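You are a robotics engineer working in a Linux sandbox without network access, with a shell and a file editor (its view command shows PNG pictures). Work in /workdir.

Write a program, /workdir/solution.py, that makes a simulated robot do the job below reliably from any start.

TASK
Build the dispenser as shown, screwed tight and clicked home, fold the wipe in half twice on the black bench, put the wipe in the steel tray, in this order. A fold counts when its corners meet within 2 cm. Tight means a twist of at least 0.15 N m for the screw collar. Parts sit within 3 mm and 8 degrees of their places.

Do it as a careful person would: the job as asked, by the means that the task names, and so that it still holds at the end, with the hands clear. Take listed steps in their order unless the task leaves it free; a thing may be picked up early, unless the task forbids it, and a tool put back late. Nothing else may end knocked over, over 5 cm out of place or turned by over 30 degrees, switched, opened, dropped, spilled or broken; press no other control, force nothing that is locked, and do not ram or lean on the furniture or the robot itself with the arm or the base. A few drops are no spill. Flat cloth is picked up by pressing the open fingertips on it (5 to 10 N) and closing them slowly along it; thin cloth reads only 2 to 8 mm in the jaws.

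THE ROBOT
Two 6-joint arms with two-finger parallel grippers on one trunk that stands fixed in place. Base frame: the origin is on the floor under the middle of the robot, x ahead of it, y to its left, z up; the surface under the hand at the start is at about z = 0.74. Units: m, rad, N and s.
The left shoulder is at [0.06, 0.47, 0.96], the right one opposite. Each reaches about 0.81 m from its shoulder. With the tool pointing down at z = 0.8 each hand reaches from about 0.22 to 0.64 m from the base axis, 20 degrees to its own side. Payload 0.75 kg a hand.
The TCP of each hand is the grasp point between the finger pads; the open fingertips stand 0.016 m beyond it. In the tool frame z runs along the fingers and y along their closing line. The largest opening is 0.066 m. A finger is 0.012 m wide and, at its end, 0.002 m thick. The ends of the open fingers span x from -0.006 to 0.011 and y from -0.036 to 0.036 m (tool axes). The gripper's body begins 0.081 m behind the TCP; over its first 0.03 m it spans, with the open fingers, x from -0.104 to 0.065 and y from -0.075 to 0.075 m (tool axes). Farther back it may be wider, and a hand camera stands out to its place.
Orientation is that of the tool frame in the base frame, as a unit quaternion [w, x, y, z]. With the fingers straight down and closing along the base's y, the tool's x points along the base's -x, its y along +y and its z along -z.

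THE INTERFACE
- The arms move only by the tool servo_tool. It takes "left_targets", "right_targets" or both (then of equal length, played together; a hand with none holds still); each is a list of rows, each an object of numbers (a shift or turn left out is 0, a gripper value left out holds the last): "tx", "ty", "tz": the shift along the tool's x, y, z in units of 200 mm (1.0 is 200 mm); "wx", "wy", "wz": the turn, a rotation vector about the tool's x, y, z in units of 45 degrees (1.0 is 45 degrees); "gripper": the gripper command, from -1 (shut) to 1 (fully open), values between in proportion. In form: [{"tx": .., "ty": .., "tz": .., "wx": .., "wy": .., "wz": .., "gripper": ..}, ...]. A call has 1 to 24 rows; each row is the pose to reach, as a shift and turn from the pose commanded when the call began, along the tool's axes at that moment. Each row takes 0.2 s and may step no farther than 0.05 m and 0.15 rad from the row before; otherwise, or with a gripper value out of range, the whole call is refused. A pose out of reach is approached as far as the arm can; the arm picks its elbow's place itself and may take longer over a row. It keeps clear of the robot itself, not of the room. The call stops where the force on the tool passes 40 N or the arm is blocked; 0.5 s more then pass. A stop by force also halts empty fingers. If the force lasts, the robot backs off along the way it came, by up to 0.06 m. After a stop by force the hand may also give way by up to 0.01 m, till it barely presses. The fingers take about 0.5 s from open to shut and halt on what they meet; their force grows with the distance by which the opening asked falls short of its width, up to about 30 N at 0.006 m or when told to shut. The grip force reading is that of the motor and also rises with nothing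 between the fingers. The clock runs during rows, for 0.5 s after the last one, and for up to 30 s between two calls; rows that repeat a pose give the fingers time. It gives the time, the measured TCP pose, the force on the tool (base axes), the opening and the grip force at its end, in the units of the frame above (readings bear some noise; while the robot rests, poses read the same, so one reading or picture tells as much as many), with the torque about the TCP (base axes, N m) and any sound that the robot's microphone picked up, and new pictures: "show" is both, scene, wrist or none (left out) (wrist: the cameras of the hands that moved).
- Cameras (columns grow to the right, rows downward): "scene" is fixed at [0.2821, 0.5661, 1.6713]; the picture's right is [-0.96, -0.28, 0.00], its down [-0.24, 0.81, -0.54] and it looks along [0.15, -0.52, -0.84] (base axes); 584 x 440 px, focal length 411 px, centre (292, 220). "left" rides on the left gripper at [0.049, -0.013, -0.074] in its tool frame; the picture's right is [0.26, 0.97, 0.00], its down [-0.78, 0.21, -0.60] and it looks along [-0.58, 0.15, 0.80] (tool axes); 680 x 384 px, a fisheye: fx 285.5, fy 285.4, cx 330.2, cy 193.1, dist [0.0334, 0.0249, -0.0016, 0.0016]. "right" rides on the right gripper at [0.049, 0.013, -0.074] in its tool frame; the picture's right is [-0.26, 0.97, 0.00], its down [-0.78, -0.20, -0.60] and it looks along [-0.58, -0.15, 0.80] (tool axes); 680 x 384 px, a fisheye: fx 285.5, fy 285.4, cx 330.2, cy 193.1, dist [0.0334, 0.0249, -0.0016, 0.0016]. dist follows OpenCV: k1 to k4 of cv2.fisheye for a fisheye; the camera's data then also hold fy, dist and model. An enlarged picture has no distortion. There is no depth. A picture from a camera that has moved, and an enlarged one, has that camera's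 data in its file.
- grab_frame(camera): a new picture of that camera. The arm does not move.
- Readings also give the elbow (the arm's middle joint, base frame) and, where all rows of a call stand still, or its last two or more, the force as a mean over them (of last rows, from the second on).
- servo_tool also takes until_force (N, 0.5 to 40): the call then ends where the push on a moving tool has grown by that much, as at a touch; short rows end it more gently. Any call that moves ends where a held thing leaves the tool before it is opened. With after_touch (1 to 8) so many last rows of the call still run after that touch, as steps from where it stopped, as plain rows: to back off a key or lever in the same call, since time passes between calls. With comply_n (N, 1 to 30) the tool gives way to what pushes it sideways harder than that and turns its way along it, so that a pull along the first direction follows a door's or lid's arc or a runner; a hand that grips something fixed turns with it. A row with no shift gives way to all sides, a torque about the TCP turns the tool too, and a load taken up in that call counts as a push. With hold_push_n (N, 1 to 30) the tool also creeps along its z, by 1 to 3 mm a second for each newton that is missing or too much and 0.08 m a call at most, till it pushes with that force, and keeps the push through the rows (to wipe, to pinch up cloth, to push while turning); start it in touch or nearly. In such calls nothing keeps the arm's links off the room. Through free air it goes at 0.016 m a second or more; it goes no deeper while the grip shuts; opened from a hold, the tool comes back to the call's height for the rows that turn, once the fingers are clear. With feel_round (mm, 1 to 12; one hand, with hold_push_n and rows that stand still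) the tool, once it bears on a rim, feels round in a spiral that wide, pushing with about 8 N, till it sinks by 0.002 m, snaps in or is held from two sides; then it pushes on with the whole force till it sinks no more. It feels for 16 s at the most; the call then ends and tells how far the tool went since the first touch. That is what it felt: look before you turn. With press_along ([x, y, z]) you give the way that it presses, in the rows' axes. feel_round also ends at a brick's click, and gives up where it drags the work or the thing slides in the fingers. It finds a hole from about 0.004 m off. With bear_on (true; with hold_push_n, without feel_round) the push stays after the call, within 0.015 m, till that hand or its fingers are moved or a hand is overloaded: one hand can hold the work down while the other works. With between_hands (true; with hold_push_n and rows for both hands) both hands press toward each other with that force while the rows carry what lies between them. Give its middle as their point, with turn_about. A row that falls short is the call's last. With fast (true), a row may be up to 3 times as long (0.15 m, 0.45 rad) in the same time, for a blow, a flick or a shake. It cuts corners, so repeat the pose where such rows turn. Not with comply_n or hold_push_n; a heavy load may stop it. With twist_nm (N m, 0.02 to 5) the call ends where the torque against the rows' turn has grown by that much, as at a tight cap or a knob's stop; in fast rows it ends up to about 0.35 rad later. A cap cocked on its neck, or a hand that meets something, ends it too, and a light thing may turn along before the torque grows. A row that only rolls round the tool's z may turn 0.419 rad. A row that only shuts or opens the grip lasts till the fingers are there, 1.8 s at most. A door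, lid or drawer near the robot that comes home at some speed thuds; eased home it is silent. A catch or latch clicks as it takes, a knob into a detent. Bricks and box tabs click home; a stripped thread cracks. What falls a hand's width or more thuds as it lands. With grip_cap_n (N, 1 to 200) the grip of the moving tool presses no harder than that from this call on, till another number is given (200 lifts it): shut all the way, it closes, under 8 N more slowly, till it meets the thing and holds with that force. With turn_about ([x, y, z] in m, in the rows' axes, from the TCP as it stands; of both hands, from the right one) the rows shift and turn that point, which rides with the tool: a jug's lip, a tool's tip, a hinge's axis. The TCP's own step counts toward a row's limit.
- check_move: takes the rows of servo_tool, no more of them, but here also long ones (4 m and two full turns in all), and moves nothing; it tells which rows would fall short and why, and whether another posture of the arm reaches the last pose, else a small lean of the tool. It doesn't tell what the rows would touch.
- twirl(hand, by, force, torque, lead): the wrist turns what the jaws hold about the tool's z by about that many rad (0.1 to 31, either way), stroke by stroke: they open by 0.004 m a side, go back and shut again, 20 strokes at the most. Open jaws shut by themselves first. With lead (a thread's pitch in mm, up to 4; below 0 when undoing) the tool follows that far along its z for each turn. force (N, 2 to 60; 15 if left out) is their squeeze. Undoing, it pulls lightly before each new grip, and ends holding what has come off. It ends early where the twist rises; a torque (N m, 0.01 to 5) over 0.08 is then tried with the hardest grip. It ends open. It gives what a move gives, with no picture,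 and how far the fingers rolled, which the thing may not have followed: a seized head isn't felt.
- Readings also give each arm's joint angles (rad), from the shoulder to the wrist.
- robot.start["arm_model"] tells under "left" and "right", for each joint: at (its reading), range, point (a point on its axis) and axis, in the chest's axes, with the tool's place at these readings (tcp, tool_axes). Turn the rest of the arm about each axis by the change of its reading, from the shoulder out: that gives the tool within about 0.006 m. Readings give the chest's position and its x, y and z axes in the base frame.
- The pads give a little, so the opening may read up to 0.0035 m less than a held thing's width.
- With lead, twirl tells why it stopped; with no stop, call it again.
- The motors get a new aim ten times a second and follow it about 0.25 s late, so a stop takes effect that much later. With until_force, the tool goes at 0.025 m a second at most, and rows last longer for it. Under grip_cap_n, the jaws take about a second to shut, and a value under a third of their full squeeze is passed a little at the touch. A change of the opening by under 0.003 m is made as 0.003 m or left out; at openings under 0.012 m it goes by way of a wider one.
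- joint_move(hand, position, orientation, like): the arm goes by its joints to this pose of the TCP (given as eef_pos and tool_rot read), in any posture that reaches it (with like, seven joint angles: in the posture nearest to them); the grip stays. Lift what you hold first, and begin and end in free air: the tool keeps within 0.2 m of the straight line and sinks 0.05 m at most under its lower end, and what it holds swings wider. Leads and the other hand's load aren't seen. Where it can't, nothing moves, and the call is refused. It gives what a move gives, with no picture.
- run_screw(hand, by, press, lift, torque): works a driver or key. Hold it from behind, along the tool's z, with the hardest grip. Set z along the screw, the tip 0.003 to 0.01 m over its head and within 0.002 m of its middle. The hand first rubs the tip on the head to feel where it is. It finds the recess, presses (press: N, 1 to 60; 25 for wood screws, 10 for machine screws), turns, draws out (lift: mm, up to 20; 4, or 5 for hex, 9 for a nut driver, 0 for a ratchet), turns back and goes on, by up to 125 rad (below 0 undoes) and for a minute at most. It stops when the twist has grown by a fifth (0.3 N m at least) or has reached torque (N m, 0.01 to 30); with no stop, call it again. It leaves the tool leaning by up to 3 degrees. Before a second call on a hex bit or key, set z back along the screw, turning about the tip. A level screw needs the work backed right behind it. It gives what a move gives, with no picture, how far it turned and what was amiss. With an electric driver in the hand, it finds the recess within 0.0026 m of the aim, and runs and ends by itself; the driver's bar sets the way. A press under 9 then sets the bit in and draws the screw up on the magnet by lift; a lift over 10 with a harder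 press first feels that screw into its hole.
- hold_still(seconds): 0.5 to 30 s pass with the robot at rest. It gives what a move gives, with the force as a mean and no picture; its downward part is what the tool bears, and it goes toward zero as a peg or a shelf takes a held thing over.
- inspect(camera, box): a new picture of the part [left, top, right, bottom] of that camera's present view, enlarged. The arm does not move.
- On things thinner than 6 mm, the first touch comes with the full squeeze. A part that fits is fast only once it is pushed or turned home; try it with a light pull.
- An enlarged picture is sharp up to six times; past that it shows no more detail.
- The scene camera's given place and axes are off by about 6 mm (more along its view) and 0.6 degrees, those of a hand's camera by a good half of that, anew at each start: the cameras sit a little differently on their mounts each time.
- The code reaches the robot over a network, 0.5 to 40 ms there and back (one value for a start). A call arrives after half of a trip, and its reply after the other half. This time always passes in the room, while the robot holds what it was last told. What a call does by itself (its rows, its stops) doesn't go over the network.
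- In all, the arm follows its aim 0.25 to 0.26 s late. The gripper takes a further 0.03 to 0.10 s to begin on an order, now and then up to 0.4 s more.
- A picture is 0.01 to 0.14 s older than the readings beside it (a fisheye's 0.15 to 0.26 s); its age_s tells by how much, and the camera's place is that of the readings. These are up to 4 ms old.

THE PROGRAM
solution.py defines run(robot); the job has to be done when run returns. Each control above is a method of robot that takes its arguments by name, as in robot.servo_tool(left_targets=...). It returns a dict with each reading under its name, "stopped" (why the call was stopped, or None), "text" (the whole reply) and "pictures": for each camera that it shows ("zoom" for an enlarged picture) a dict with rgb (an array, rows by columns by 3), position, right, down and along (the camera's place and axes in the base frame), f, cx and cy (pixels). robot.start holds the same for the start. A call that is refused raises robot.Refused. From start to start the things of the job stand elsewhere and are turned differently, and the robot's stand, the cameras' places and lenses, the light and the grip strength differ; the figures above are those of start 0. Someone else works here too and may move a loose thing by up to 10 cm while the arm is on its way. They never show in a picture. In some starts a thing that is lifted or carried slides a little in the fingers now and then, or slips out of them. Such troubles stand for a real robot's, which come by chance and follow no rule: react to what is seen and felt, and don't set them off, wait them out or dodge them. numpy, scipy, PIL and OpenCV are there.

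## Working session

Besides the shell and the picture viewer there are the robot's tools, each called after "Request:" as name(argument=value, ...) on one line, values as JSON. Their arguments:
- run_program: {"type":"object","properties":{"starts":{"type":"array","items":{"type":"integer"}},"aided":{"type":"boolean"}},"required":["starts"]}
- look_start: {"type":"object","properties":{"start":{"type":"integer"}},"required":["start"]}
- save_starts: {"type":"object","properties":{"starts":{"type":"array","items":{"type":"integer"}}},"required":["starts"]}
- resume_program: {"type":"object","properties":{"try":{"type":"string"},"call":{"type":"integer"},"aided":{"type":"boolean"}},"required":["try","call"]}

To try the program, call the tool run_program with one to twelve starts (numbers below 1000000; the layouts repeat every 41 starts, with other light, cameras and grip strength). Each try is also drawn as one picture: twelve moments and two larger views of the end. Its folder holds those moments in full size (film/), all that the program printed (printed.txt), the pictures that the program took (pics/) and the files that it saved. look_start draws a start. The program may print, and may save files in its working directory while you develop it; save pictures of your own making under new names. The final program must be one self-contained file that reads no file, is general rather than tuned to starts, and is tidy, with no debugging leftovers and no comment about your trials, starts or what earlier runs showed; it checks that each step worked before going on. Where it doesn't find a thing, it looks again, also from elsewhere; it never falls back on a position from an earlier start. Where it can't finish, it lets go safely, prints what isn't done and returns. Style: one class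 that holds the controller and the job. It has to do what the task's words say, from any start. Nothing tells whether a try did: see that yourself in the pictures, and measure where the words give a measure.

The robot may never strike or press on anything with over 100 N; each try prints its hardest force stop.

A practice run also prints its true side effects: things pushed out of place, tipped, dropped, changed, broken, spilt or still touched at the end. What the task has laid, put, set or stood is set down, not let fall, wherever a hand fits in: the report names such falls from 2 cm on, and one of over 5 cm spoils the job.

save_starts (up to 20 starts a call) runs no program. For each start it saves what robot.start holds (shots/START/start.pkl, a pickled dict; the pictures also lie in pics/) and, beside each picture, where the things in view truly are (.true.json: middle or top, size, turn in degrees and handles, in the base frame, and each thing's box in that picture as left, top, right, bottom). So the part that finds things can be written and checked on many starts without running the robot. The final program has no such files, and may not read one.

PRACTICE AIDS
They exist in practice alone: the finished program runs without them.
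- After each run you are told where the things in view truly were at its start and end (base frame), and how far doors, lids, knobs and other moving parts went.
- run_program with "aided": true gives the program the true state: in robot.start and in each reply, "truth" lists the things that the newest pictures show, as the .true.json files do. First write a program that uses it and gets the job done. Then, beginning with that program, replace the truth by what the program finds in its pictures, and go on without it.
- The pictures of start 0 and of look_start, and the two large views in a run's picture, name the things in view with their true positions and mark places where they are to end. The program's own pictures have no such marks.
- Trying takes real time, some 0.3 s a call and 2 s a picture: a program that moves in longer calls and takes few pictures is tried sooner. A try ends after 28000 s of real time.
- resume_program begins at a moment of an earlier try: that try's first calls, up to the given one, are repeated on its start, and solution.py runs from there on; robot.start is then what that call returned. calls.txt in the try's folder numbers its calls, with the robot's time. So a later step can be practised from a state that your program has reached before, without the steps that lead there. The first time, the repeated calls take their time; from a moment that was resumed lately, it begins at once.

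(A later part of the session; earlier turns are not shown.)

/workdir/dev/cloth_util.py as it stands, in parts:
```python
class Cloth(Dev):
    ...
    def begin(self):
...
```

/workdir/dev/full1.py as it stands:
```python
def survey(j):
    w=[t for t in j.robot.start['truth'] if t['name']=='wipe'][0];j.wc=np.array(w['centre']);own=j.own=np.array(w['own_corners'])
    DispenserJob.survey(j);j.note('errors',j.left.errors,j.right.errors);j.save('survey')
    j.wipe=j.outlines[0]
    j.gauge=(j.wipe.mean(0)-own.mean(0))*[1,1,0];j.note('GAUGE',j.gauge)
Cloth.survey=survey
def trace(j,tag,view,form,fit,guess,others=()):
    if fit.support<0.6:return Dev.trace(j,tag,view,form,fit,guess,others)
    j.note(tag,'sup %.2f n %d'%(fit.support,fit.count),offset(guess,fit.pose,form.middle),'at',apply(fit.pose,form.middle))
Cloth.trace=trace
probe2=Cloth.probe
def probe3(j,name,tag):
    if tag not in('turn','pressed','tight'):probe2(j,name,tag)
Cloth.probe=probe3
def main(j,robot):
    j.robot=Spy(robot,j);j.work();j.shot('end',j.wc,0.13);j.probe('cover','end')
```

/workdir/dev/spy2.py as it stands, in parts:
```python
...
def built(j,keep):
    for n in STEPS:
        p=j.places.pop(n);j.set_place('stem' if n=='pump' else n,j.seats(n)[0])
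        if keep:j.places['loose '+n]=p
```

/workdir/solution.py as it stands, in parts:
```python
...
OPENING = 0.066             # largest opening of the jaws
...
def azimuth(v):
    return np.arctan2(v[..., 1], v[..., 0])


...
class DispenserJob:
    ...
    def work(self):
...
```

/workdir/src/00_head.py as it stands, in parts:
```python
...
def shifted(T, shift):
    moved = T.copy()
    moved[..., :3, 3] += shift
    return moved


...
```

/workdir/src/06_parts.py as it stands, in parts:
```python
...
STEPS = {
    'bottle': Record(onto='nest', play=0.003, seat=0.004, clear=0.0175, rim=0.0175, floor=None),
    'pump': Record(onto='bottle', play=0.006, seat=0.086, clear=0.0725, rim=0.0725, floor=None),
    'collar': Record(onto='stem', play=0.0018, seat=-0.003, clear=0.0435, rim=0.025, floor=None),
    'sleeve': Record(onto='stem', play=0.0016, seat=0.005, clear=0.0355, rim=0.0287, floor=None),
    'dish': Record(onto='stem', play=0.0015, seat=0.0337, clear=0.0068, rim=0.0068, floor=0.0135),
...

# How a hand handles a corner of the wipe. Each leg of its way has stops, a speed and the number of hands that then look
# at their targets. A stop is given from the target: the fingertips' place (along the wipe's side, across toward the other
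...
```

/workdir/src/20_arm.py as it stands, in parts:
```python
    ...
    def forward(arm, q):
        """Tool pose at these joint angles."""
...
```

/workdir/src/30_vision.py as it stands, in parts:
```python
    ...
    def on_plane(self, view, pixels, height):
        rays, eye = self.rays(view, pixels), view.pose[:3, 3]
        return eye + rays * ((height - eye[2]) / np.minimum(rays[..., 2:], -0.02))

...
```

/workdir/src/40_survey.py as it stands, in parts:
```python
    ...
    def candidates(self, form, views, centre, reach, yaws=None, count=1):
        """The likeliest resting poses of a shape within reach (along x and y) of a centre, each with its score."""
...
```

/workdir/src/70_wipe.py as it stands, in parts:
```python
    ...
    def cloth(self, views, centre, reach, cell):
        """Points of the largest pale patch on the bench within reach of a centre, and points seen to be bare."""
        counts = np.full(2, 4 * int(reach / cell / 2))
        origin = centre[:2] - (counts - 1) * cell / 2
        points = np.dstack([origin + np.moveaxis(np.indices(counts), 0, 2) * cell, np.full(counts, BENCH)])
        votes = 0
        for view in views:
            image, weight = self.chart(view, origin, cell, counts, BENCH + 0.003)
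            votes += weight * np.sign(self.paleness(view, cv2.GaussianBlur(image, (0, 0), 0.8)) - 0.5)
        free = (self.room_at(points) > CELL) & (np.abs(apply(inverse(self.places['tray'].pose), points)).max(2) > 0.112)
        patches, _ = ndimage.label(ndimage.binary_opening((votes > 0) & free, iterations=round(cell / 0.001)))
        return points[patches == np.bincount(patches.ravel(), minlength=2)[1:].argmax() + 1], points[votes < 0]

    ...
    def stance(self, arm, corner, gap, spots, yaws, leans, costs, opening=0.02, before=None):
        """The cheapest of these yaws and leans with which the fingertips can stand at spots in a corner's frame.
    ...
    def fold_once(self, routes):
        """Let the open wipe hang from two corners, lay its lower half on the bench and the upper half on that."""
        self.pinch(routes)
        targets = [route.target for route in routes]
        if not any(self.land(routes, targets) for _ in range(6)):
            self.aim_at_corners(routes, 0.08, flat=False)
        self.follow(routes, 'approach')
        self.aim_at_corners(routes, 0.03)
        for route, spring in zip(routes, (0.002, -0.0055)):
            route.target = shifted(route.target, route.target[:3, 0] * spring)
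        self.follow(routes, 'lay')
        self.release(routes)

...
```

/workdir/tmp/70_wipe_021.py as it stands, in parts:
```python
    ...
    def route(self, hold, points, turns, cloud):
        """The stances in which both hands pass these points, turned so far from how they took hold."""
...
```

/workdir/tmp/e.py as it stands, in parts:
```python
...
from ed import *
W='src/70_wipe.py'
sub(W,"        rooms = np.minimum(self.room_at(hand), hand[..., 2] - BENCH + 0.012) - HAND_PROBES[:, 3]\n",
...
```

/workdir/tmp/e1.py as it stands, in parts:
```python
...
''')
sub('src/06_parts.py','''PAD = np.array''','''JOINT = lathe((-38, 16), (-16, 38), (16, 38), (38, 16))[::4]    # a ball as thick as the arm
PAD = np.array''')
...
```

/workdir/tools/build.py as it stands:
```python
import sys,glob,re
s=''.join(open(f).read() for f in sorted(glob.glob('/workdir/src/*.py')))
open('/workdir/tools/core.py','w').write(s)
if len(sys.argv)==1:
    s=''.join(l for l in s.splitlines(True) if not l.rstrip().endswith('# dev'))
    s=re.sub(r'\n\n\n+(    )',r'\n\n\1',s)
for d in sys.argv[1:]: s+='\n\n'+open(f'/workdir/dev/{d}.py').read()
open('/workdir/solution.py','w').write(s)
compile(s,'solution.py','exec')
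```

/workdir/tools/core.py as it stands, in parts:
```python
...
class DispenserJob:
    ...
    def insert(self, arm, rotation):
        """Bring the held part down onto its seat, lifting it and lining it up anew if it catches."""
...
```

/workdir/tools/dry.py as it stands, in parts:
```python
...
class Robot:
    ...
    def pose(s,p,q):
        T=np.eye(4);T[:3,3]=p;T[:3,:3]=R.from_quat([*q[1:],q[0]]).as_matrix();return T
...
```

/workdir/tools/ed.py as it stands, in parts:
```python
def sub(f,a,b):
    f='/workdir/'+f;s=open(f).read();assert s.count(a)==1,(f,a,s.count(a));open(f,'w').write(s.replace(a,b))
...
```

```bash
cd /workdir && cat src/00_head.py | sed -n 1,48p; sed -n '/def look/,/def tint/p' src/30_vision.py | head -90
```

```text
"""Build the alcohol dispenser, fold the wipe twice and lay it in the steel tray.

Poses are 4 x 4 matrices in the base frame; units are m, rad and N.
"""
from itertools import product, takewhile
from types import SimpleNamespace as Record

import cv2
import numpy as np
from scipy import ndimage
from scipy.spatial import ConvexHull, cKDTree
from scipy.spatial.transform import Rotation

X, Y, Z = np.eye(3)
BENCH = 0.74                # height of the bench top
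FINGERTIP = 0.016           # how far the fingertips stand beyond the TCP
OPENING = 0.066             # largest opening of the jaws
PARTS_AREA = (0.50, 0.27), (0.31, 0.37)     # middle and half sizes of where things are looked for
WIPE_AREA = (0.48, -0.08), (0.20, 0.28)
TRAY_AREA = (0.48, -0.38), (0.20, 0.24)
LEAFLET_AREA = (0.82, 0.15), (0.16, 0.30)
STATIONS = {    # where the hands look from: x, y, z, yaw, lean and the azimuth of the lean
    'left': [(0.36, 0.24, 0.98, 0.0, 0.2, 3.1), (0.42, 0.12, 0.97, 0.9, 0.3, -1.6), (0.52, 0.32, 0.96, 1.3, 0.35, -0.3),
             (0.55, 0.46, 0.97, 0.1, 0.2, 3.1), (0.34, 0.50, 0.97, -0.4, 0.35, 2.8), (0.33, 0.35, 0.96, -1.6, 0.25, 1.6),
             (0.56, 0.33, 0.95, -2.1, 0.35, 0.3), (0.47, 0.13, 0.98, -0.6, 0.1, -0.6), (0.44, 0.38, 0.98, 0.0, 0.1, 3.1)],
    'right': [(0.42, -0.35, 0.98, -0.9, 0.2, 2.2), (0.42, -0.42, 0.98, 0.6, 0.25, -2.2),
              (0.52, -0.22, 0.97, 1.7, 0.3, -0.5), (0.36, -0.12, 1.0, 1.2, 0.25, -2.4),
              (0.40, -0.06, 1.0, 0.0, 0.15, 2.5), (0.50, -0.05, 0.96, -1.2, 0.35, 1.2)]}
ROW_KEYS = ('tx', 'ty', 'tz', 'wx', 'wy', 'wz')


def unit(v):
    v = np.asarray(v, float)
    return v / np.maximum(np.linalg.norm(v, axis=-1, keepdims=True), 1e-12)


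def norm(v):
    return np.linalg.norm(v, axis=-1)


def cheapest(*options):
    return min(options, key=lambda option: option.cost)


def wrap(angle, period=2 * np.pi):
    return (angle + period / 2) % period - period / 2


    def look(self, arm, points=None):
        """A picture from the resting hand, enlarged round these points if any are given."""
        if not arm.rested:
            self.call('hold_still', seconds=0.5)
            arm.rested = True
        if points is None:
            return self.make_view(arm, self.robot.grab_frame(camera=arm.name)['pictures'][arm.name])
        return self.make_view(arm, self.enlarge(arm.name, self.imagine(arm, self.tool(arm)), points))

    def watch(self, points):
        """A picture from the scene camera, enlarged round these points, with the bodies that may hide parts of it."""
        picture = self.enlarge('scene', self.scene, points)
        bodies = [apply(T, body) for form, T in self.others() for body in form.bodies]
        return Record(arm=None, hiders=list(map(faces, bodies + self.bulk(self.left) + self.bulk(self.right))),
                      pose=turned(self.given_pose(picture), self.scene.error), **self.optics(picture, self.scene.balance))

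    def bulk(self, arm):
        """Convex bodies that enclose an arm and its hand."""
        T, q = self.tool(arm), arm.q + arm.errors[:6]
        upper, fore = (turn(Z * q[0]) @ turn(Y * pitch) @ Z for pitch in (q[1], q[1] + q[2]))
        top, wrist = arm.shoulder + upper * arm.lengths[0], apply(T, -Z * arm.lengths[2])
        elbow = wrist - fore * arm.lengths[1]
        links = [(arm.shoulder + JOINT, top + JOINT), (top + JOINT, elbow + 1.7 * JOINT, wrist + 1.2 * JOINT)]
        hand = PALM + [(body + Y * arm.width / 2) * [1, side, 1] for body in FINGER for side in (1, -1)]
        return list(map(np.vstack, links)) + [apply(T, body) for body in hand]

    def imagine(self, arm, T):
        """The geometry of the view that the hand would have at this pose."""
        q = self.joints(arm, T)
        return Record(**{**vars(arm.lens), 'q': q, 'width': arm.width, 'pose': self.camera(arm, q)})

    @staticmethod
    def white_balance(rgb):
        """Gains that take the colour cast out of a picture of mostly grey things."""
        pixels = rgb[(rgb.min(2) > 35) & (rgb.max(2) < 160)].astype(np.float32)
        return 1 / np.median(pixels / pixels.mean(1, keepdims=True), axis=0)

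    def camera(self, arm, q=None, errors=None):
        """Where the hand's camera truly is."""
        errors = arm.errors if errors is None else errors
        return self.tool(arm, q, errors) @ turned(shifted(arm.mount, errors[9:12]), errors[12:15])

    @staticmethod
    def project(view, points):
        p = apply(inverse(view.pose), points)
        if view.dist is None:
            return p[..., :2] / np.maximum(p[..., 2:], 1e-6) * view.focal + view.centre
        angle = np.arctan2(norm(p[..., :2]), p[..., 2])
        bent = angle * np.polyval([*view.dist[::-1], 1.0], angle ** 2)
        return unit(p[..., :2]) * bent[..., None] * view.focal + view.centre

    @staticmethod
    def rays(view, pixels):
        """Directions (base axes) in which these pixels look."""
        p = (np.asarray(pixels, float) - view.centre) / view.focal
        if view.dist is None:
            angle = np.arctan(norm(p))
        else:
            table = np.linspace(0, 1.5, 600)
            angle = np.interp(norm(p), table * np.polyval([*view.dist[::-1], 1.0], table ** 2), table)
        local = np.concatenate([unit(p) * np.sin(angle)[..., None], np.cos(angle)[..., None]], axis=-1)
        return local @ view.pose[:3, :3].T

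    def on_plane(self, view, pixels, height):
        rays, eye = self.rays(view, pixels), view.pose[:3, 3]
        return eye + rays * ((height - eye[2]) / np.minimum(rays[..., 2:], -0.02))

    def in_sight(self, view, points, margin=3):
        """Which points lie in the picture, and not behind the hand's own fingers or what hides the scene."""
        pixels = self.project(view, points)
        rows, columns = view.rgb.shape[:2]
        seen = np.all((pixels > margin) & (pixels < np.array([columns, rows]) - 1 - margin), axis=-1)
        seen &= unit(points - view.pose[:3, 3]) @ view.pose[:3, 2] > np.cos(1.08)
        if view.arm is None:
            return seen & ~np.any([pierces(planes, points, view.pose[:3, 3], skin=-0.005) for planes in view.hiders], axis=0)
        to_tool = inverse(self.tool(view.arm, view.q))
        local, eye = apply(to_tool, points), apply(to_tool, view.pose[:3, 3])
        for side in (1, -1):
            for planes in FINGER_FACES:
                mirror, gap = np.array([1, side, 1]), Y * view.width / 2
                seen &= ~pierces(planes, local * mirror - gap, eye * mirror - gap, skin=-0.001)
        return seen

    @staticmethod
    def tint(rgb, hue):
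```

```bash
cd /workdir && grep -n on_plane dev/util.py dev/cloth_util.py dev/spy2.py dev/full1.py tools/dry.py | cut -c1-100; python - <<'E'
import sys; sys.path.insert(0,'tools')
from ed import *
W='src/70_wipe.py'
sub(W,"""        for route, spring in zip(routes, (0.002, -0.0055)):
            route.target = shifted(route.target, route.target[:3, 0] * spring)
""","""        for route, spring in zip(routes, SPRING):
            route.target = route.target @ pose(spring)
""")
sub('src/06_parts.py',"HAULS = ","SPRING = (0.002, 0.0025, 0), (-0.005, -0.0025, 0)   # allowance for how each hand's corner of the first fold springs back\nHAULS = ")
sub('src/30_vision.py',"""    def on_plane(self, view, pixels, height):
        rays, eye = self.rays(view, pixels), view.pose[:3, 3]
        return eye + rays * ((height - eye[2]) / np.minimum(rays[..., 2:], -0.02))

""","")
E
grep -n "^def pose" -A6 src/00_head.py; python tools/build.py; awk 'length>130 {print FILENAME":"FNR": "$0}' src/*.py | grep -v "# dev"
```

```text
70:def pose(position=(0, 0, 0), rotation=np.eye(3)):
71-    T = np.eye(4)
72-    T[:3, :3], T[:3, 3] = rotation, position
73-    return T
74-
75-
76-def inverse(T):
src/06_parts.py:102: FIRST_FOLD = Record(gap=0.13, opening=0.052, bite=0.012, give=0.011, firm=(0.001, 0.001), lean=0, skew=0.2, slack=0.018, exit=(0, 0, 0.045), legs={
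src/06_parts.py:109: SECOND_FOLD = Record(gap=0.053, opening=OPENING, bite=0.015, give=0.008, firm=(0.00165, 0.001), lean=0.5, skew=0, slack=0.024, exit=(-0.02, -0.02, 0.04), legs={
src/06_parts.py:113: TRAY_LAYING = Record(gap=np.inf, opening=OPENING, bite=0.012, give=0.01, firm=(0.001,), lean=0, skew=0.2, slack=0.024, exit=(0, 0, 0.05), legs={
src/20_arm.py:122:                     rows = np.array([offset(pose(), origin @ self.forward(arm, q)) for arm, origin, q in zip(arms, origins, between)])
src/40_survey.py:135:                 for hit in self.candidates(place.form, [view], guess[:3, 3], 0.05, azimuth(guess[:, 0]) + np.arange(-2, 3) * 0.12):
src/40_survey.py:198:         self.ground = faces(np.array([place.pose[:2, 3] for name, place in self.places.items() if name in (*STEPS, 'nest', 'stand')]))
src/70_wipe.py:418:         arms, postures, rows = [stance.arm for stance in stops[0]], np.array([list(map(self.posture, stop)) for stop in stops]), []
```

```bash
cd /workdir && python - <<'E'
import sys,re; sys.path.insert(0,'tools')
from ed import *
P='src/06_parts.py';s=open(P).read()
a=s.index("# How a hand handles a corner of the wipe.");b=s.index("SPRING = ")
s=s[:a]+'''# How a hand handles a corner of the wipe. The fingertips go down a bite inside both edges and give way inward as they
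# shut; a pinch must read thicker than firm. The jaws let go by opening to slack and leave by the exit.
# Each leg of the way has stops, a speed and the number of hands that then look at their targets. A stop is given from the
# target: the fingertips' place (along the wipe's side, across toward the other hand, up), how far the corner should have
# swivelled and turned over since it was pinched, and how much that matters.
FIRST_FOLD = Record(
    gap=0.13, opening=0.052, bite=0.012, give=0.011, firm=(0.001, 0.001), lean=0, skew=0.2,
    slack=0.018, exit=(0, 0, 0.045),
    legs={'hang': ([(-0.038, 0.016, 0.325, 0.8, 0, 1)], 0.02, 0),
          'land': ([(0.152, 0.016, 0.125, 0.8, 0, 1)], 0.044, 0),
          'back': ([(0.152, 0.016, 0.125, 0.8, 0, 1)], 0.02, 0),
          'return': ([(0.12, 0.016, 0.1, 0.6, 0, 1), (0.078, 0.016, 0.066, 0.4, 0, 1)], 0.02, 2),
          'approach': ([(0.044, 0.016, 0.043, 0.1, 0, 1), (0.022, 0.016, 0.027, 0, 0, 2)], 0.012, 2),
          'lay': ([(0.013, 0.016, 0.012, 0, 0, 2)], 0.012, 0)})
SECOND_FOLD = Record(
    gap=0.053, opening=OPENING, bite=0.015, give=0.008, firm=(0.00165, 0.001), lean=0.5, skew=0,
    slack=0.024, exit=(-0.02, -0.02, 0.04),
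    legs={'haul': ([(0.251, 0.021, 0.115, 0, 1, 2)], 0.02, 0),
          'return': ([(0.226, 0.021, 0.095, 0, 1, 2), (0.18, 0.021, 0.09, 0, 1.4, 2)], 0.02, 1),
          'lay': ([(0.1, 0.023, 0.064, 0, 2.2, 2), (0.059, 0.025, 0.04, 0, 3, 2), (0.031, 0.025, 0.015, 0, 3, 2)], 0.012, 0)})
TRAY_LAYING = Record(
    gap=np.inf, opening=OPENING, bite=0.012, give=0.01, firm=(0.001,), lean=0, skew=0.2,
    slack=0.024, exit=(0, 0, 0.05),
    legs={'lift': ([(0.19, 0.19, 0.045, 0, 0, 1)], 0.014, 0),
          'lay': ([(0.11, 0.11, 0.045, 0, 0, 1), (0.05, 0.05, 0.03, 0, 0, 1), (0.015, 0.015, 0.014, 0, 0, 2)], 0.014, 0)})
'''+s[b:];open(P,'w').write(s)
sub('src/20_arm.py',"self.forward(arm, q)) for arm, origin, q in zip(arms, origins, between)])","self.forward(arm, q))\n                                     for arm, origin, q in zip(arms, origins, between)])")
sub('src/40_survey.py',"""            for view in views:
                for hit in self.candidates(place.form, [view], guess[:3, 3], 0.05, azimuth(guess[:, 0]) + np.arange(-2, 3) * 0.12):""","""            yaws = azimuth(guess[:, 0]) + np.arange(-2, 3) * 0.12
            for view in views:
                for hit in self.candidates(place.form, [view], guess[:3, 3], 0.05, yaws):""")
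sub('src/40_survey.py',"for name, place in self.places.items() if name in (*STEPS, 'nest', 'stand')]))","for name, place in self.places.items()\n                                      if name in (*STEPS, 'nest', 'stand')]))")
sub('src/70_wipe.py',"""        arms, postures, rows = [stance.arm for stance in stops[0]], np.array([list(map(self.posture, stop)) for stop in stops]), []
""","""        arms, rows = [stance.arm for stance in stops[0]], []
        postures = np.array([list(map(self.posture, stop)) for stop in stops])
""")
E
python tools/build.py && python - <<'E'
import importlib.util as u
def L(p):
    s=u.spec_from_file_location('m',p);m=u.module_from_spec(s);s.loader.exec_module(m);return m
a,b=L('solution.py'),L('runs/043_start25/solution.py')
print([getattr(a,n)==getattr(b,n) for n in('FIRST_FOLD','SECOND_FOLD','TRAY_LAYING')])
E
sed -n 1,75p tools/dry.py | cut -c1-220; cat dev/cloth19.py | cut -c1-220
```

```text
[True, True, True]
"""Run solution.py against a crude stand-in robot, to catch coding slips."""
import sys,os,pickle,runpy,numpy as np,copy,shutil
from scipy.spatial.transform import Rotation as R
class Robot:
    class Refused(Exception):pass
    def __init__(s,n):
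        s.start=pickle.load(open(f'/workdir/shots/{n}/start.pkl','rb'));s.st={k:v for k,v in s.start.items() if k!='pictures'}
        import json,glob
        t=json.load(open(glob.glob(f'/workdir/shots/{n}/pics/*scene*.true.json')[0]));s.truth=s.start['truth']=t if isinstance(t,list) else t.get('things',t.get('truth'))
        s.T={a:s.pose(s.st[a+'_eef_pos'],s.st[a+'_tool_rot']) for a in('left','right')};s.T0=copy.deepcopy(s.T)
    def pose(s,p,q):
        T=np.eye(4);T[:3,3]=p;T[:3,:3]=R.from_quat([*q[1:],q[0]]).as_matrix();return T
    def reply(s,**more):
        for a,T in s.T.items():
            q=R.from_matrix(T[:3,:3]).as_quat();s.st[a+'_eef_pos']=T[:3,3].tolist();s.st[a+'_tool_rot']=[q[3],*q[:3]]
        return dict(s.st,stopped=None,text='',truth=s.truth,**more)
    def servo_tool(s,left_targets=None,right_targets=None,**o):
        if left_targets and right_targets:assert len(left_targets)==len(right_targets)
        for a,rows in(('left',left_targets),('right',right_targets)):
            if not rows:continue
            assert len(rows)<=24;last=np.eye(4)
            for r in rows:
                S=np.eye(4);S[:3,3]=[r.get(k,0)*.2 for k in('tx','ty','tz')];S[:3,:3]=R.from_rotvec([r.get(k,0)*np.pi/4 for k in('wx','wy','wz')]).as_matrix()
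                D=np.linalg.inv(last)@S;last=S
                if max(np.linalg.norm(D[:3,3])/.05,R.from_matrix(D[:3,:3]).magnitude()/.15)>(3 if o.get('fast') else 1):raise s.Refused('long row')
                if 'gripper' in r:s.st[a+'_grip_width']=max(0.002,(r['gripper']+1)*.033)
            s.T[a]=s.T[a]@last
        s.st['clock']+=0.5+0.2*len(left_targets or right_targets)
        return s.reply()
    def hold_still(s,seconds):s.st['clock']+=seconds;return s.reply()
    def joint_move(s,hand,position,orientation,like):s.T[hand]=s.pose(position,orientation);return s.reply()
    def pic(s,c):
        p=dict(s.start['pictures'][c])
        if c in s.T:
            D=s.T[c]@np.linalg.inv(s.T0[c]);p['position']=D[:3,:3]@p['position']+D[:3,3]
            for k in('right','down','along'):p[k]=D[:3,:3]@p[k]
        return p
    def grab_frame(s,camera):return s.reply(pictures={camera:s.pic(camera)})
    def inspect(s,camera,box):return s.reply(pictures={'zoom':s.pic(camera)})
if __name__=='__main__':
    d='/workdir/tmp/dry/'+sys.argv[1];shutil.rmtree(d,ignore_errors=True);os.makedirs(d);os.chdir(d)
    g={};exec(compile(open('/workdir/solution.py').read(),'/workdir/solution.py','exec'),g);J=g['DispenserJob'];old=J.find_wipe
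    def find_wipe(j,*a,**k):
        w=j.outlines[0].copy()
        try:old(j,*a,**k)
        except g['Unfinished']:pass
        j.outlines=[w];return w
    J.find_wipe=find_wipe;oc=J.find_corner;ot=J.find_tray
    def find_corner(j,*a,**k):oc(j,*a,**k);return np.zeros(3)
    def find_tray(j):
        t=j.places['tray']
        try:ot(j)
        except g['Mishap']:pass
        j.places['tray']=t;j.map_room(j.obstacles('tray'))
    J.find_corner=find_corner;J.find_tray=find_tray
    g['run'](Robot(int(sys.argv[1])))
def main(j,robot):
    j.robot=Spy(robot,j);j.begin();built(j,j.layout not in(11,13,14,47,12))
    j.survey=j.build_dispenser=lambda:None
    j.work();j.shot('end',j.wc,0.13)
```

```bash
cd /workdir && cat > dev/cloth20.py <<'E'
def main(j,robot):
    j.robot=Spy(robot,j);j.begin();built(j,True)
    j.survey=j.build_dispenser=j.lay_in_tray=lambda:None
    j.work()
E
python tools/build.py cache util cloth_util spy2 cloth20 && OMP_NUM_THREADS=1 timeout 100 python tools/dry.py 13 2>&1 | tail -8 | cut -c1-200; python tools/build.py && tail -45 solution.py; cp solution.py tmp/final_044.py
```

```text
Done: look over the bench.
Done: build the dispenser.
Done: fold the wipe twice.
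Done: put the wipe in the tray.
Not done: see that the dispenser still stands, because it is no longer to be seen in its nest.
        outside, _ = self.cloth(views, centre + Y * 0.1, 0.24, 0.002)
        if len(outside) > 1500:
            raise Mishap('the wipe is not in the tray')

    # ------------------------------------------------------------------ the job

    def fold_twice(self):
        self.stand_back()
        self.persist(self.find_tray, attempts=2)
        for room, limit in ((0.015, 80), (0.009, 600)):
            self.rate_sites(room, limit)
            if sum(site.cost < np.inf for site in self.sites) > 2:
                break
        self.persist(self.fold_wipe, attempts=3)

    def check_dispenser(self):
        self.stand_back()
        if self.check_fitted(self.left, 'cover') is None:
            raise Unfinished('it is no longer to be seen in its nest')

    def withdraw(self):
        """Set down what the hands still hold and take them away."""
        try:
            if self.left.held:
                self.put_aside(self.left)
        except Mishap as mishap:
            print(f'While letting go, {mishap}.')
        self.stand_back()

    def work(self):
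        steps = [('look over the bench', self.survey), ('build the dispenser', self.build_dispenser),
                 ('fold the wipe twice', self.fold_twice),
                 ('put the wipe in the tray', lambda: self.persist(self.lay_in_tray, attempts=3)),
                 ('see that the dispenser still stands', self.check_dispenser)]
        try:
            while steps:
                steps[0][1]()
                print(f'Done: {steps.pop(0)[0]}.')
        except (Unfinished, ValueError, self.robot.Refused) as trouble:
            print(f"Not done: {', '.join(name for name, _ in steps)}, because {trouble}.")
        self.withdraw()


def run(robot):
    DispenserJob(robot).work()
```

Request:
run_program(starts=[39,40,100,101,102,103,104,105,106,107,108,109], aided=false)

```text
start 39: the program ran to its end; ended at 966 s after 548 calls; force stops 0; side effects: none; picture: runs/044_start39/film.png
truly, at the start (base frame, m): dispenser bottle middle [0.53, 0.532, 0.783], turned -32.0 degrees; dispenser pump middle [0.595, 0.342, 0.752], turned -40.0 degrees; travel lock sleeve middle [0.474, 0.16, 0.752], turned 10.0 degrees; screw collar middle [0.333, 0.356, 0.747], turned 89.0 degrees; pump dish middle [0.516, 0.259, 0.75], turned 120.0 degrees; dust cover middle [0.596, 0.193, 0.747], turned 1.0 degrees; wipe middle [0.442, -0.007, 0.74], its own corners [[0.259, 0.119, 0.741], [0.315, -0.178, 0.741], [0.614, -0.128, 0.741], [0.559, 0.169, 0.741]], 100% lying open; black bench top [0.552, 0.0, 0.74], turned -90.0 degrees; tray top [0.41, -0.335, 0.744], turned -90.0 degrees; pump stand middle [0.535, 0.39, 0.779], turned -90.0 degrees; steel tray middle [0.41, -0.335, 0.751], turned -90.0 degrees
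truly, at the end (base frame, m): dispenser bottle middle [0.414, 0.246, 0.787], turned -91.0 degrees; screw collar middle [0.414, 0.246, 0.828], turned 52.0 degrees; dust cover middle [0.414, 0.245, 0.885], turned 15.0 degrees; wipe middle [0.413, -0.342, 0.749], its own corners [[0.479, -0.259, 0.752], [0.482, -0.268, 0.755], [0.475, -0.271, 0.757], [0.48, -0.266, 0.745]], 25% lying open; tray top [0.41, -0.335, 0.744], turned -90.0 degrees; steel tray middle [0.41, -0.335, 0.751], turned -90.0 degrees; pump stand middle [0.535, 0.39, 0.779], turned -90.0 degrees
Done: look over the bench.
Trying again: the bottle has been moved.
Done: build the dispenser.
Done: fold the wipe twice.
Done: put the wipe in the tray.
Done: see that the dispenser still stands.

start 40: the program ran to its end; ended at 941 s after 531 calls; force stops 0; side effects: none; picture: runs/044_start40/film.png
truly, at the start (base frame, m): dispenser bottle middle [0.478, 0.318, 0.783], turned -85.0 degrees; dispenser pump middle [0.369, 0.149, 0.752], turned 58.0 degrees; travel lock sleeve middle [0.324, 0.323, 0.752], turned 54.0 degrees; screw collar middle [0.591, 0.447, 0.747], turned 158.0 degrees; pump dish middle [0.603, 0.141, 0.75], turned 95.0 degrees; dust cover middle [0.402, 0.378, 0.747], turned -170.0 degrees; wipe middle [0.469, -0.078, 0.74], its own corners [[0.295, 0.059, 0.741], [0.331, -0.241, 0.741], [0.633, -0.21, 0.741], [0.597, 0.09, 0.741]], 100% lying open; black bench top [0.602, -0.05, 0.74], turned -90.0 degrees; tray top [0.46, -0.385, 0.744], turned -90.0 degrees; pump stand middle [0.585, 0.34, 0.779], turned -90.0 degrees; steel tray middle [0.46, -0.385, 0.751], turned -90.0 degrees
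truly, at the end (base frame, m): dispenser bottle middle [0.465, 0.194, 0.787], turned -90.0 degrees; travel lock sleeve middle [0.465, 0.194, 0.848], turned 63.0 degrees; screw collar middle [0.465, 0.194, 0.828], turned 124.0 degrees; dust cover middle [0.465, 0.194, 0.885], turned 171.0 degrees; wipe middle [0.451, -0.394, 0.749], its own corners [[0.508, -0.309, 0.755], [0.502, -0.308, 0.761], [0.495, -0.306, 0.759], [0.502, -0.307, 0.745]], 25% lying open; tray top [0.46, -0.385, 0.744], turned -90.0 degrees; steel tray middle [0.46, -0.385, 0.751], turned -90.0 degrees; pump stand middle [0.585, 0.34, 0.779], turned -90.0 degrees
Done: look over the bench.
Done: build the dispenser.
Done: fold the wipe twice.
Done: put the wipe in the tray.
Done: see that the dispenser still stands.

start 100: the program ran to its end; ended at 1309 s after 836 calls; force stops 2, the hardest at 40 N; side effects: none; picture: runs/044_start100/film.png
truly, at the start (base frame, m): dispenser bottle middle [0.322, 0.257, 0.783], turned -172.0 degrees; dispenser pump middle [0.417, 0.465, 0.752], turned -24.0 degrees; travel lock sleeve middle [0.468, 0.361, 0.752], turned -153.0 degrees; screw collar middle [0.563, 0.26, 0.747], turned 20.0 degrees; pump dish middle [0.317, 0.403, 0.75], turned -162.0 degrees; dust cover middle [0.545, 0.352, 0.747], turned -69.0 degrees; wipe middle [0.458, 0.003, 0.74], its own corners [[0.298, 0.157, 0.741], [0.304, -0.145, 0.741], [0.608, -0.145, 0.741], [0.602, 0.157, 0.741]], 100% lying open; black bench top [0.552, 0.05, 0.74], turned -90.0 degrees; tray top [0.41, -0.285, 0.744], turned -90.0 degrees; pump stand middle [0.535, 0.44, 0.779], turned -90.0 degrees; steel tray middle [0.41, -0.285, 0.751], turned -90.0 degrees
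truly, at the end (base frame, m): dispenser bottle middle [0.416, 0.296, 0.787], turned 179.0 degrees; travel lock sleeve middle [0.416, 0.296, 0.848], turned -155.0 degrees; screw collar middle [0.416, 0.296, 0.828], turned 1.0 degrees; dust cover middle [0.416, 0.295, 0.885], turned 93.0 degrees; wipe middle [0.398, -0.294, 0.749], its own corners [[0.455, -0.208, 0.751], [0.438, -0.209, 0.751], [0.437, -0.204, 0.757], [0.451, -0.202, 0.746]], 26% lying open; tray top [0.41, -0.285, 0.744], turned -90.0 degrees; pump stand middle [0.535, 0.44, 0.779], turned -90.0 degrees; steel tray middle [0.41, -0.285, 0.751], turned -90.0 degrees
Done: look over the bench.
Trying again: the sleeve has been moved.
Trying again: the cover would not go on.
Done: build the dispenser.
Done: fold the wipe twice.
Done: put the wipe in the tray.
Done: see that the dispenser still stands.

start 101: the program ran to its end; ended at 900 s after 525 calls; force stops 0; side effects: none; picture: runs/044_start101/film.png
truly, at the start (base frame, m): dispenser bottle middle [0.361, 0.34, 0.783], turned -123.0 degrees; dispenser pump middle [0.552, 0.399, 0.752], turned -162.0 degrees; travel lock sleeve middle [0.66, 0.157, 0.752], turned 83.0 degrees; screw collar middle [0.471, 0.376, 0.747], turned -37.0 degrees; pump dish middle [0.46, 0.258, 0.75], turned -101.0 degrees; dust cover middle [0.647, 0.241, 0.747], turned 76.0 degrees; wipe middle [0.525, -0.056, 0.74], its own corners [[0.366, 0.099, 0.741], [0.37, -0.204, 0.741], [0.674, -0.205, 0.741], [0.67, 0.098, 0.741]], 100% lying open; black bench top [0.652, 0.0, 0.74], turned -90.0 degrees; tray top [0.51, -0.335, 0.744], turned -90.0 degrees; steel tray middle [0.51, -0.335, 0.751], turned -90.0 degrees; pump stand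 middle [0.635, 0.39, 0.779], turned -90.0 degrees
truly, at the end (base frame, m): dispenser bottle middle [0.514, 0.245, 0.787], turned -90.0 degrees; travel lock sleeve middle [0.514, 0.244, 0.848], turned 45.0 degrees; screw collar middle [0.514, 0.245, 0.828], turned -51.0 degrees; dust cover middle [0.514, 0.245, 0.885], turned 74.0 degrees; wipe middle [0.512, -0.338, 0.749], its own corners [[0.463, -0.245, 0.748], [0.475, -0.256, 0.759], [0.465, -0.256, 0.752], [0.464, -0.244, 0.746]], 26% lying open; black bench top [0.652, 0.0, 0.74], turned -90.0 degrees; tray top [0.51, -0.335, 0.744], turned -90.0 degrees; steel tray middle [0.51, -0.335, 0.751], turned -90.0 degrees; pump stand middle [0.635, 0.39, 0.779], turned -90.0 degrees
Done: look over the bench.
Done: build the dispenser.
Done: fold the wipe twice.
Done: put the wipe in the tray.
Done: see that the dispenser still stands.

start 102: the program ran to its end; ended at 598 s after 339 calls; force stops 0; side effects: none; picture: runs/044_start102/film.png
truly, at the start (base frame, m): dispenser bottle middle [0.466, 0.384, 0.783], turned 20.0 degrees; dispenser pump middle [0.54, 0.303, 0.752], turned -65.0 degrees; travel lock sleeve middle [0.464, 0.068, 0.752], turned 76.0 degrees; screw collar middle [0.461, 0.177, 0.747], turned 30.0 degrees; pump dish middle [0.416, 0.297, 0.75], turned 110.0 degrees; dust cover middle [0.671, 0.152, 0.747], turned 17.0 degrees; wipe middle [0.565, -0.144, 0.74], its own corners [[0.402, 0.007, 0.741], [0.414, -0.295, 0.741], [0.718, -0.289, 0.741], [0.706, 0.013, 0.741]], 100% lying open; black bench top [0.702, -0.1, 0.74], turned -90.0 degrees; tray top [0.56, -0.435, 0.744], turned -90.0 degrees
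truly, at the end (base frame, m): dispenser bottle middle [0.565, 0.144, 0.787], turned -91.0 degrees; dispenser pump middle [0.564, 0.144, 0.814], turned 22.0 degrees; travel lock sleeve middle [0.565, 0.144, 0.848], turned 61.0 degrees; screw collar middle [0.565, 0.144, 0.828], turned -36.0 degrees; pump dish middle [0.564, 0.144, 0.874], turned 29.0 degrees; dust cover middle [0.755, 0.153, 0.747], turned 22.0 degrees; wipe middle [0.565, -0.144, 0.74], its own corners [[0.402, 0.007, 0.741], [0.414, -0.295, 0.741], [0.718, -0.289, 0.741], [0.706, 0.013, 0.741]], 100% lying open; black bench top [0.702, -0.1, 0.74], turned -90.0 degrees; tray top [0.56, -0.435, 0.744], turned -90.0 degrees; steel tray middle [0.56, -0.435, 0.751], turned -90.0 degrees; pump stand middle [0.685, 0.29, 0.779], turned -90.0 degrees
Done: look over the bench.
Trying again: the cover has been moved.
Trying again: the cover can't be reached where it is.
Trying again: the cover can't be reached where it is.
Trying again: the cover can't be reached where it is.
Trying again: the cover can't be reached where it is.
Trying again: the cover can't be reached where it is.
Not done: build the dispenser, fold the wipe twice, put the wipe in the tray, see that the dispenser still stands, because the cover can't be reached where it is.

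start 103: the program ran to its end; ended at 925 s after 530 calls; force stops 0; side effects: none; picture: runs/044_start103/film.png
truly, at the start (base frame, m): dispenser bottle middle [0.558, 0.497, 0.783], turned 65.0 degrees; dispenser pump middle [0.299, 0.17, 0.752], turned 63.0 degrees; travel lock sleeve middle [0.627, 0.26, 0.752], turned 103.0 degrees; screw collar middle [0.326, 0.387, 0.747], turned -77.0 degrees; pump dish middle [0.407, 0.472, 0.75], turned 33.0 degrees; dust cover middle [0.406, 0.38, 0.747], turned -77.0 degrees; wipe middle [0.44, -0.042, 0.74], its own corners [[0.271, 0.102, 0.741], [0.296, -0.2, 0.741], [0.599, -0.18, 0.741], [0.574, 0.121, 0.741]], 100% lying open; black bench top [0.552, 0.0, 0.74], turned -90.0 degrees; tray top [0.41, -0.335, 0.744], turned -90.0 degrees; pump stand middle [0.535, 0.39, 0.779], turned -90.0 degrees; steel tray middle [0.41, -0.335, 0.751], turned -90.0 degrees; dispenser leaflet middle [0.782, 0.128, 0.873], turned -97.0 degrees
truly, at the end (base frame, m): dispenser bottle middle [0.415, 0.246, 0.787], turned -1.0 degrees; dust cover middle [0.415, 0.247, 0.885], turned -93.0 degrees; wipe middle [0.403, -0.339, 0.749], its own corners [[0.467, -0.255, 0.752], [0.468, -0.262, 0.753], [0.463, -0.265, 0.758], [0.466, -0.263, 0.745]], 25% lying open; black bench top [0.552, 0.0, 0.74], turned -90.0 degrees; tray top [0.41, -0.335, 0.744], turned -90.0 degrees; steel tray middle [0.41, -0.335, 0.751], turned -90.0 degrees; pump stand middle [0.535, 0.39, 0.779], turned -90.0 degrees
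Done: look over the bench.
Trying again: the dish has been moved.
Done: build the dispenser.
Done: fold the wipe twice.
Done: put the wipe in the tray.
Done: see that the dispenser still stands.

start 104: the program ran to its end; ended at 1052 s after 621 calls; force stops 1, the hardest at 40 N; side effects: none; picture: runs/044_start104/film.png
truly, at the start (base frame, m): dispenser bottle middle [0.404, 0.11, 0.783], turned -110.0 degrees; dispenser pump middle [0.512, 0.208, 0.752], turned 128.0 degrees; travel lock sleeve middle [0.48, 0.334, 0.752], turned -125.0 degrees; screw collar middle [0.542, 0.311, 0.747], turned -26.0 degrees; pump dish middle [0.359, 0.332, 0.75], turned 42.0 degrees; dust cover middle [0.367, 0.218, 0.747], turned 57.0 degrees; wipe middle [0.5, -0.138, 0.74], its own corners [[0.309, -0.025, 0.741], [0.385, -0.318, 0.741], [0.681, -0.246, 0.741], [0.604, 0.046, 0.741]], 100% lying open; black bench top [0.652, -0.15, 0.74], turned -90.0 degrees; tray top [0.51, -0.485, 0.744], turned -90.0 degrees; pump stand middle [0.635, 0.24, 0.779], turned -90.0 degrees; steel tray middle [0.51, -0.485, 0.751], turned -90.0 degrees
truly, at the end (base frame, m): dispenser bottle middle [0.516, 0.095, 0.787], turned -90.0 degrees; travel lock sleeve middle [0.516, 0.095, 0.848], turned -105.0 degrees; screw collar middle [0.516, 0.095, 0.828], turned -36.0 degrees; dust cover middle [0.516, 0.095, 0.885], turned 118.0 degrees; wipe middle [0.505, -0.487, 0.749], its own corners [[0.572, -0.413, 0.758], [0.548, -0.403, 0.75], [0.552, -0.402, 0.753], [0.566, -0.4, 0.745]], 27% lying open; black bench top [0.652, -0.15, 0.74], turned -90.0 degrees; tray top [0.51, -0.485, 0.744], turned -90.0 degrees; steel tray middle [0.51, -0.485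, 0.751], turned -90.0 degrees; pump stand middle [0.635, 0.24, 0.779], turned -90.0 degrees
Done: look over the bench.
Done: build the dispenser.
Done: fold the wipe twice.
Done: put the wipe in the tray.
Done: see that the dispenser still stands.

start 105: the program ran to its end; ended at 1171 s after 666 calls; force stops 0; side effects: none; picture: runs/044_start105/film.png
truly, at the start (base frame, m): dispenser bottle middle [0.668, 0.289, 0.783], turned -155.0 degrees; dispenser pump middle [0.33, 0.309, 0.752], turned 164.0 degrees; travel lock sleeve middle [0.496, 0.09, 0.752], turned 34.0 degrees; screw collar middle [0.319, 0.201, 0.747], turned 113.0 degrees; pump dish middle [0.349, 0.116, 0.75], turned 159.0 degrees; dust cover middle [0.407, 0.333, 0.747], turned -179.0 degrees; wipe middle [0.43, -0.197, 0.74], its own corners [[0.265, -0.049, 0.741], [0.282, -0.351, 0.741], [0.585, -0.34, 0.741], [0.569, -0.038, 0.741]], 100% lying open; black bench top [0.552, -0.15, 0.74], turned -90.0 degrees; tray top [0.41, -0.485, 0.744], turned -90.0 degrees; pump stand middle [0.535, 0.24, 0.779], turned -90.0 degrees; dispenser leaflet middle [0.711, -0.034, 0.873], turned -97.0 degrees
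truly, at the end (base frame, m): dispenser bottle middle [0.414, 0.094, 0.787], turned 90.0 degrees; travel lock sleeve middle [0.413, 0.093, 0.848], turned 53.0 degrees; screw collar middle [0.414, 0.094, 0.828], turned 99.0 degrees; dust cover middle [0.414, 0.093, 0.885], turned 165.0 degrees; wipe middle [0.399, -0.487, 0.753], its own corners [[0.434, -0.401, 0.746], [0.465, -0.413, 0.749], [0.458, -0.399, 0.748], [0.432, -0.399, 0.745]], 26% lying open; black bench top [0.552, -0.15, 0.74], turned -90.0 degrees; tray top [0.41, -0.485, 0.744], turned -90.0 degrees; steel tray middle [0.41, -0.485, 0.751], turned -90.0 degrees
Done: look over the bench.
Trying again: the collar has been moved.
Done: build the dispenser.
Done: fold the wipe twice.
Done: put the wipe in the tray.
Done: see that the dispenser still stands.

start 106: the program ran to its end; ended at 1046 s after 643 calls; force stops 0; side effects: none; picture: runs/044_start106/film.png
truly, at the start (base frame, m): dispenser bottle middle [0.392, 0.225, 0.783], turned 53.0 degrees; dispenser pump middle [0.469, 0.396, 0.752], turned 14.0 degrees; travel lock sleeve middle [0.302, 0.275, 0.752], turned -175.0 degrees; screw collar middle [0.349, 0.356, 0.747], turned 104.0 degrees; pump dish middle [0.568, 0.287, 0.75], turned -4.0 degrees; dust cover middle [0.573, 0.188, 0.747], turned 169.0 degrees; wipe middle [0.421, 0.004, 0.74], its own corners [[0.269, 0.166, 0.741], [0.26, -0.136, 0.741], [0.563, -0.152, 0.741], [0.573, 0.151, 0.741]], 100% lying open; black bench top [0.602, 0.0, 0.74], turned -90.0 degrees; tray top [0.46, -0.335, 0.744], turned -90.0 degrees; pump stand middle [0.585, 0.39, 0.779], turned -90.0 degrees; steel tray middle [0.46, -0.335, 0.751], turned -90.0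 degrees
truly, at the end (base frame, m): dispenser bottle middle [0.464, 0.244, 0.787], turned 90.0 degrees; screw collar middle [0.464, 0.244, 0.828], turned 89.0 degrees; dust cover middle [0.465, 0.244, 0.885], turned 167.0 degrees; wipe middle [0.464, -0.338, 0.749], its own corners [[0.428, -0.246, 0.746], [0.422, -0.249, 0.747], [0.419, -0.247, 0.749], [0.413, -0.249, 0.747]], 27% lying open; black bench top [0.602, 0.0, 0.74], turned -90.0 degrees; tray top [0.46, -0.335, 0.744], turned -90.0 degrees; steel tray middle [0.46, -0.335, 0.751], turned -90.0 degrees; pump stand middle [0.585, 0.39, 0.779], turned -90.0 degrees
Done: look over the bench.
Done: build the dispenser.
Done: fold the wipe twice.
Done: put the wipe in the tray.
Done: see that the dispenser still stands.

start 107: the program ran to its end; ended at 1068 s after 640 calls; force stops 0; side effects: none; picture: runs/044_start107/film.png
truly, at the start (base frame, m): dispenser bottle middle [0.488, 0.254, 0.783], turned 80.0 degrees; dispenser pump middle [0.377, 0.314, 0.752], turned -43.0 degrees; travel lock sleeve middle [0.656, 0.404, 0.752], turned 176.0 degrees; screw collar middle [0.487, 0.396, 0.747], turned -94.0 degrees; pump dish middle [0.319, 0.156, 0.75], turned -49.0 degrees; dust cover middle [0.632, 0.137, 0.747], turned -117.0 degrees; wipe middle [0.44, -0.123, 0.74], its own corners [[0.261, 0.008, 0.741], [0.308, -0.291, 0.741], [0.609, -0.249, 0.741], [0.562, 0.05, 0.741]], 100% lying open; black bench top [0.602, -0.1, 0.74], turned -90.0 degrees; tray top [0.46, -0.435, 0.744], turned -90.0 degrees; pump stand middle [0.585, 0.29, 0.779], turned -90.0 degrees; steel tray middle [0.46, -0.435, 0.751], turned -90.0 degrees
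truly, at the end (base frame, m): dispenser bottle middle [0.466, 0.145, 0.787], turned 90.0 degrees; travel lock sleeve middle [0.467, 0.145, 0.848], turned 140.0 degrees; screw collar middle [0.466, 0.145, 0.828], turned -96.0 degrees; dust cover middle [0.466, 0.145, 0.885], turned -140.0 degrees; wipe middle [0.452, -0.442, 0.75], its own corners [[0.505, -0.358, 0.748], [0.503, -0.361, 0.756], [0.494, -0.349, 0.75], [0.508, -0.356, 0.745]], 26% lying open; black bench top [0.602, -0.1, 0.74], turned -90.0 degrees; tray top [0.46, -0.435, 0.744], turned -90.0 degrees; steel tray middle [0.46, -0.435, 0.751], turned -90.0 degrees; pump stand middle [0.585, 0.29, 0.779], turned -90.0 degrees
Done: look over the bench.
Done: build the dispenser.
Done: fold the wipe twice.
Done: put the wipe in the tray.
Done: see that the dispenser still stands.

start 108: the program ran to its end; ended at 1400 s after 885 calls; force stops 0; side effects: none; picture: runs/044_start108/film.png
truly, at the start (base frame, m): dispenser bottle middle [0.665, 0.406, 0.783], turned -22.0 degrees; dispenser pump middle [0.647, 0.274, 0.752], turned 4.0 degrees; travel lock sleeve middle [0.508, 0.356, 0.752], turned 85.0 degrees; screw collar middle [0.518, 0.495, 0.747], turned -75.0 degrees; pump dish middle [0.37, 0.267, 0.75], turned -145.0 degrees; dust cover middle [0.44, 0.397, 0.747], turned 129.0 degrees; wipe middle [0.445, -0.028, 0.74], its own corners [[0.281, 0.122, 0.741], [0.295, -0.18, 0.741], [0.599, -0.172, 0.741], [0.585, 0.13, 0.741]], 100% lying open; black bench top [0.602, 0.0, 0.74], turned -90.0 degrees; tray top [0.46, -0.335, 0.744], turned -90.0 degrees; pump stand middle [0.585, 0.39, 0.779], turned -90.0 degrees; steel tray middle [0.46, -0.335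, 0.751], turned -90.0 degrees
truly, at the end (base frame, m): dispenser bottle middle [0.466, 0.244, 0.787], turned 0.0 degrees; screw collar middle [0.466, 0.244, 0.828], turned -165.0 degrees; dust cover middle [0.466, 0.245, 0.885], turned -108.0 degrees; wipe middle [0.457, -0.34, 0.751], its own corners [[0.512, -0.253, 0.748], [0.511, -0.254, 0.752], [0.504, -0.255, 0.756], [0.511, -0.256, 0.745]], 25% lying open; black bench top [0.602, 0.0, 0.74], turned -90.0 degrees; tray top [0.46, -0.335, 0.744], turned -90.0 degrees; steel tray middle [0.46, -0.335, 0.751], turned -90.0 degrees; pump stand middle [0.585, 0.39, 0.779], turned -90.0 degrees
Done: look over the bench.
Trying again: the cover would not go on.
Done: build the dispenser.
Done: fold the wipe twice.
Done: put the wipe in the tray.
Done: see that the dispenser still stands.

start 109: the program ran to its end; ended at 1038 s after 598 calls; force stops 0; side effects: none; picture: runs/044_start109/film.png
truly, at the start (base frame, m): dispenser bottle middle [0.608, 0.285, 0.783], turned -85.0 degrees; dispenser pump middle [0.554, 0.532, 0.752], turned 72.0 degrees; travel lock sleeve middle [0.481, 0.445, 0.752], turned 51.0 degrees; screw collar middle [0.746, 0.455, 0.747], turned -53.0 degrees; pump dish middle [0.408, 0.4, 0.75], turned 107.0 degrees; dust cover middle [0.649, 0.139, 0.747], turned -102.0 degrees; wipe middle [0.529, -0.046, 0.741], its own corners [[0.356, 0.093, 0.741], [0.39, -0.207, 0.741], [0.692, -0.18, 0.741], [0.656, 0.116, 0.758]], 100% lying open; black bench top [0.602, 0.0, 0.74], turned -90.0 degrees; tray top [0.46, -0.335, 0.744], turned -90.0 degrees; pump stand middle [0.585, 0.39, 0.779], turned -90.0 degrees
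truly, at the end (base frame, m): dispenser bottle middle [0.465, 0.245, 0.787], turned -92.0 degrees; travel lock sleeve middle [0.465, 0.246, 0.848], turned 25.0 degrees; screw collar middle [0.465, 0.245, 0.828], turned -142.0 degrees; dust cover middle [0.465, 0.245, 0.885], turned -50.0 degrees; wipe middle [0.451, -0.341, 0.75], its own corners [[0.503, -0.259, 0.746], [0.509, -0.257, 0.753], [0.506, -0.256, 0.753], [0.503, -0.257, 0.745]], 26% lying open; black bench top [0.602, 0.0, 0.74], turned -90.0 degrees; tray top [0.46, -0.338, 0.744], turned -89.0 degrees; steel tray middle [0.46, -0.338, 0.751], turned -89.0 degrees; pump stand middle [0.585, 0.39, 0.779], turned -90.0 degrees
Done: look over the bench.
Done: build the dispenser.
Done: fold the wipe twice.
Done: put the wipe in the tray.
Done: see that the dispenser still stands.
```

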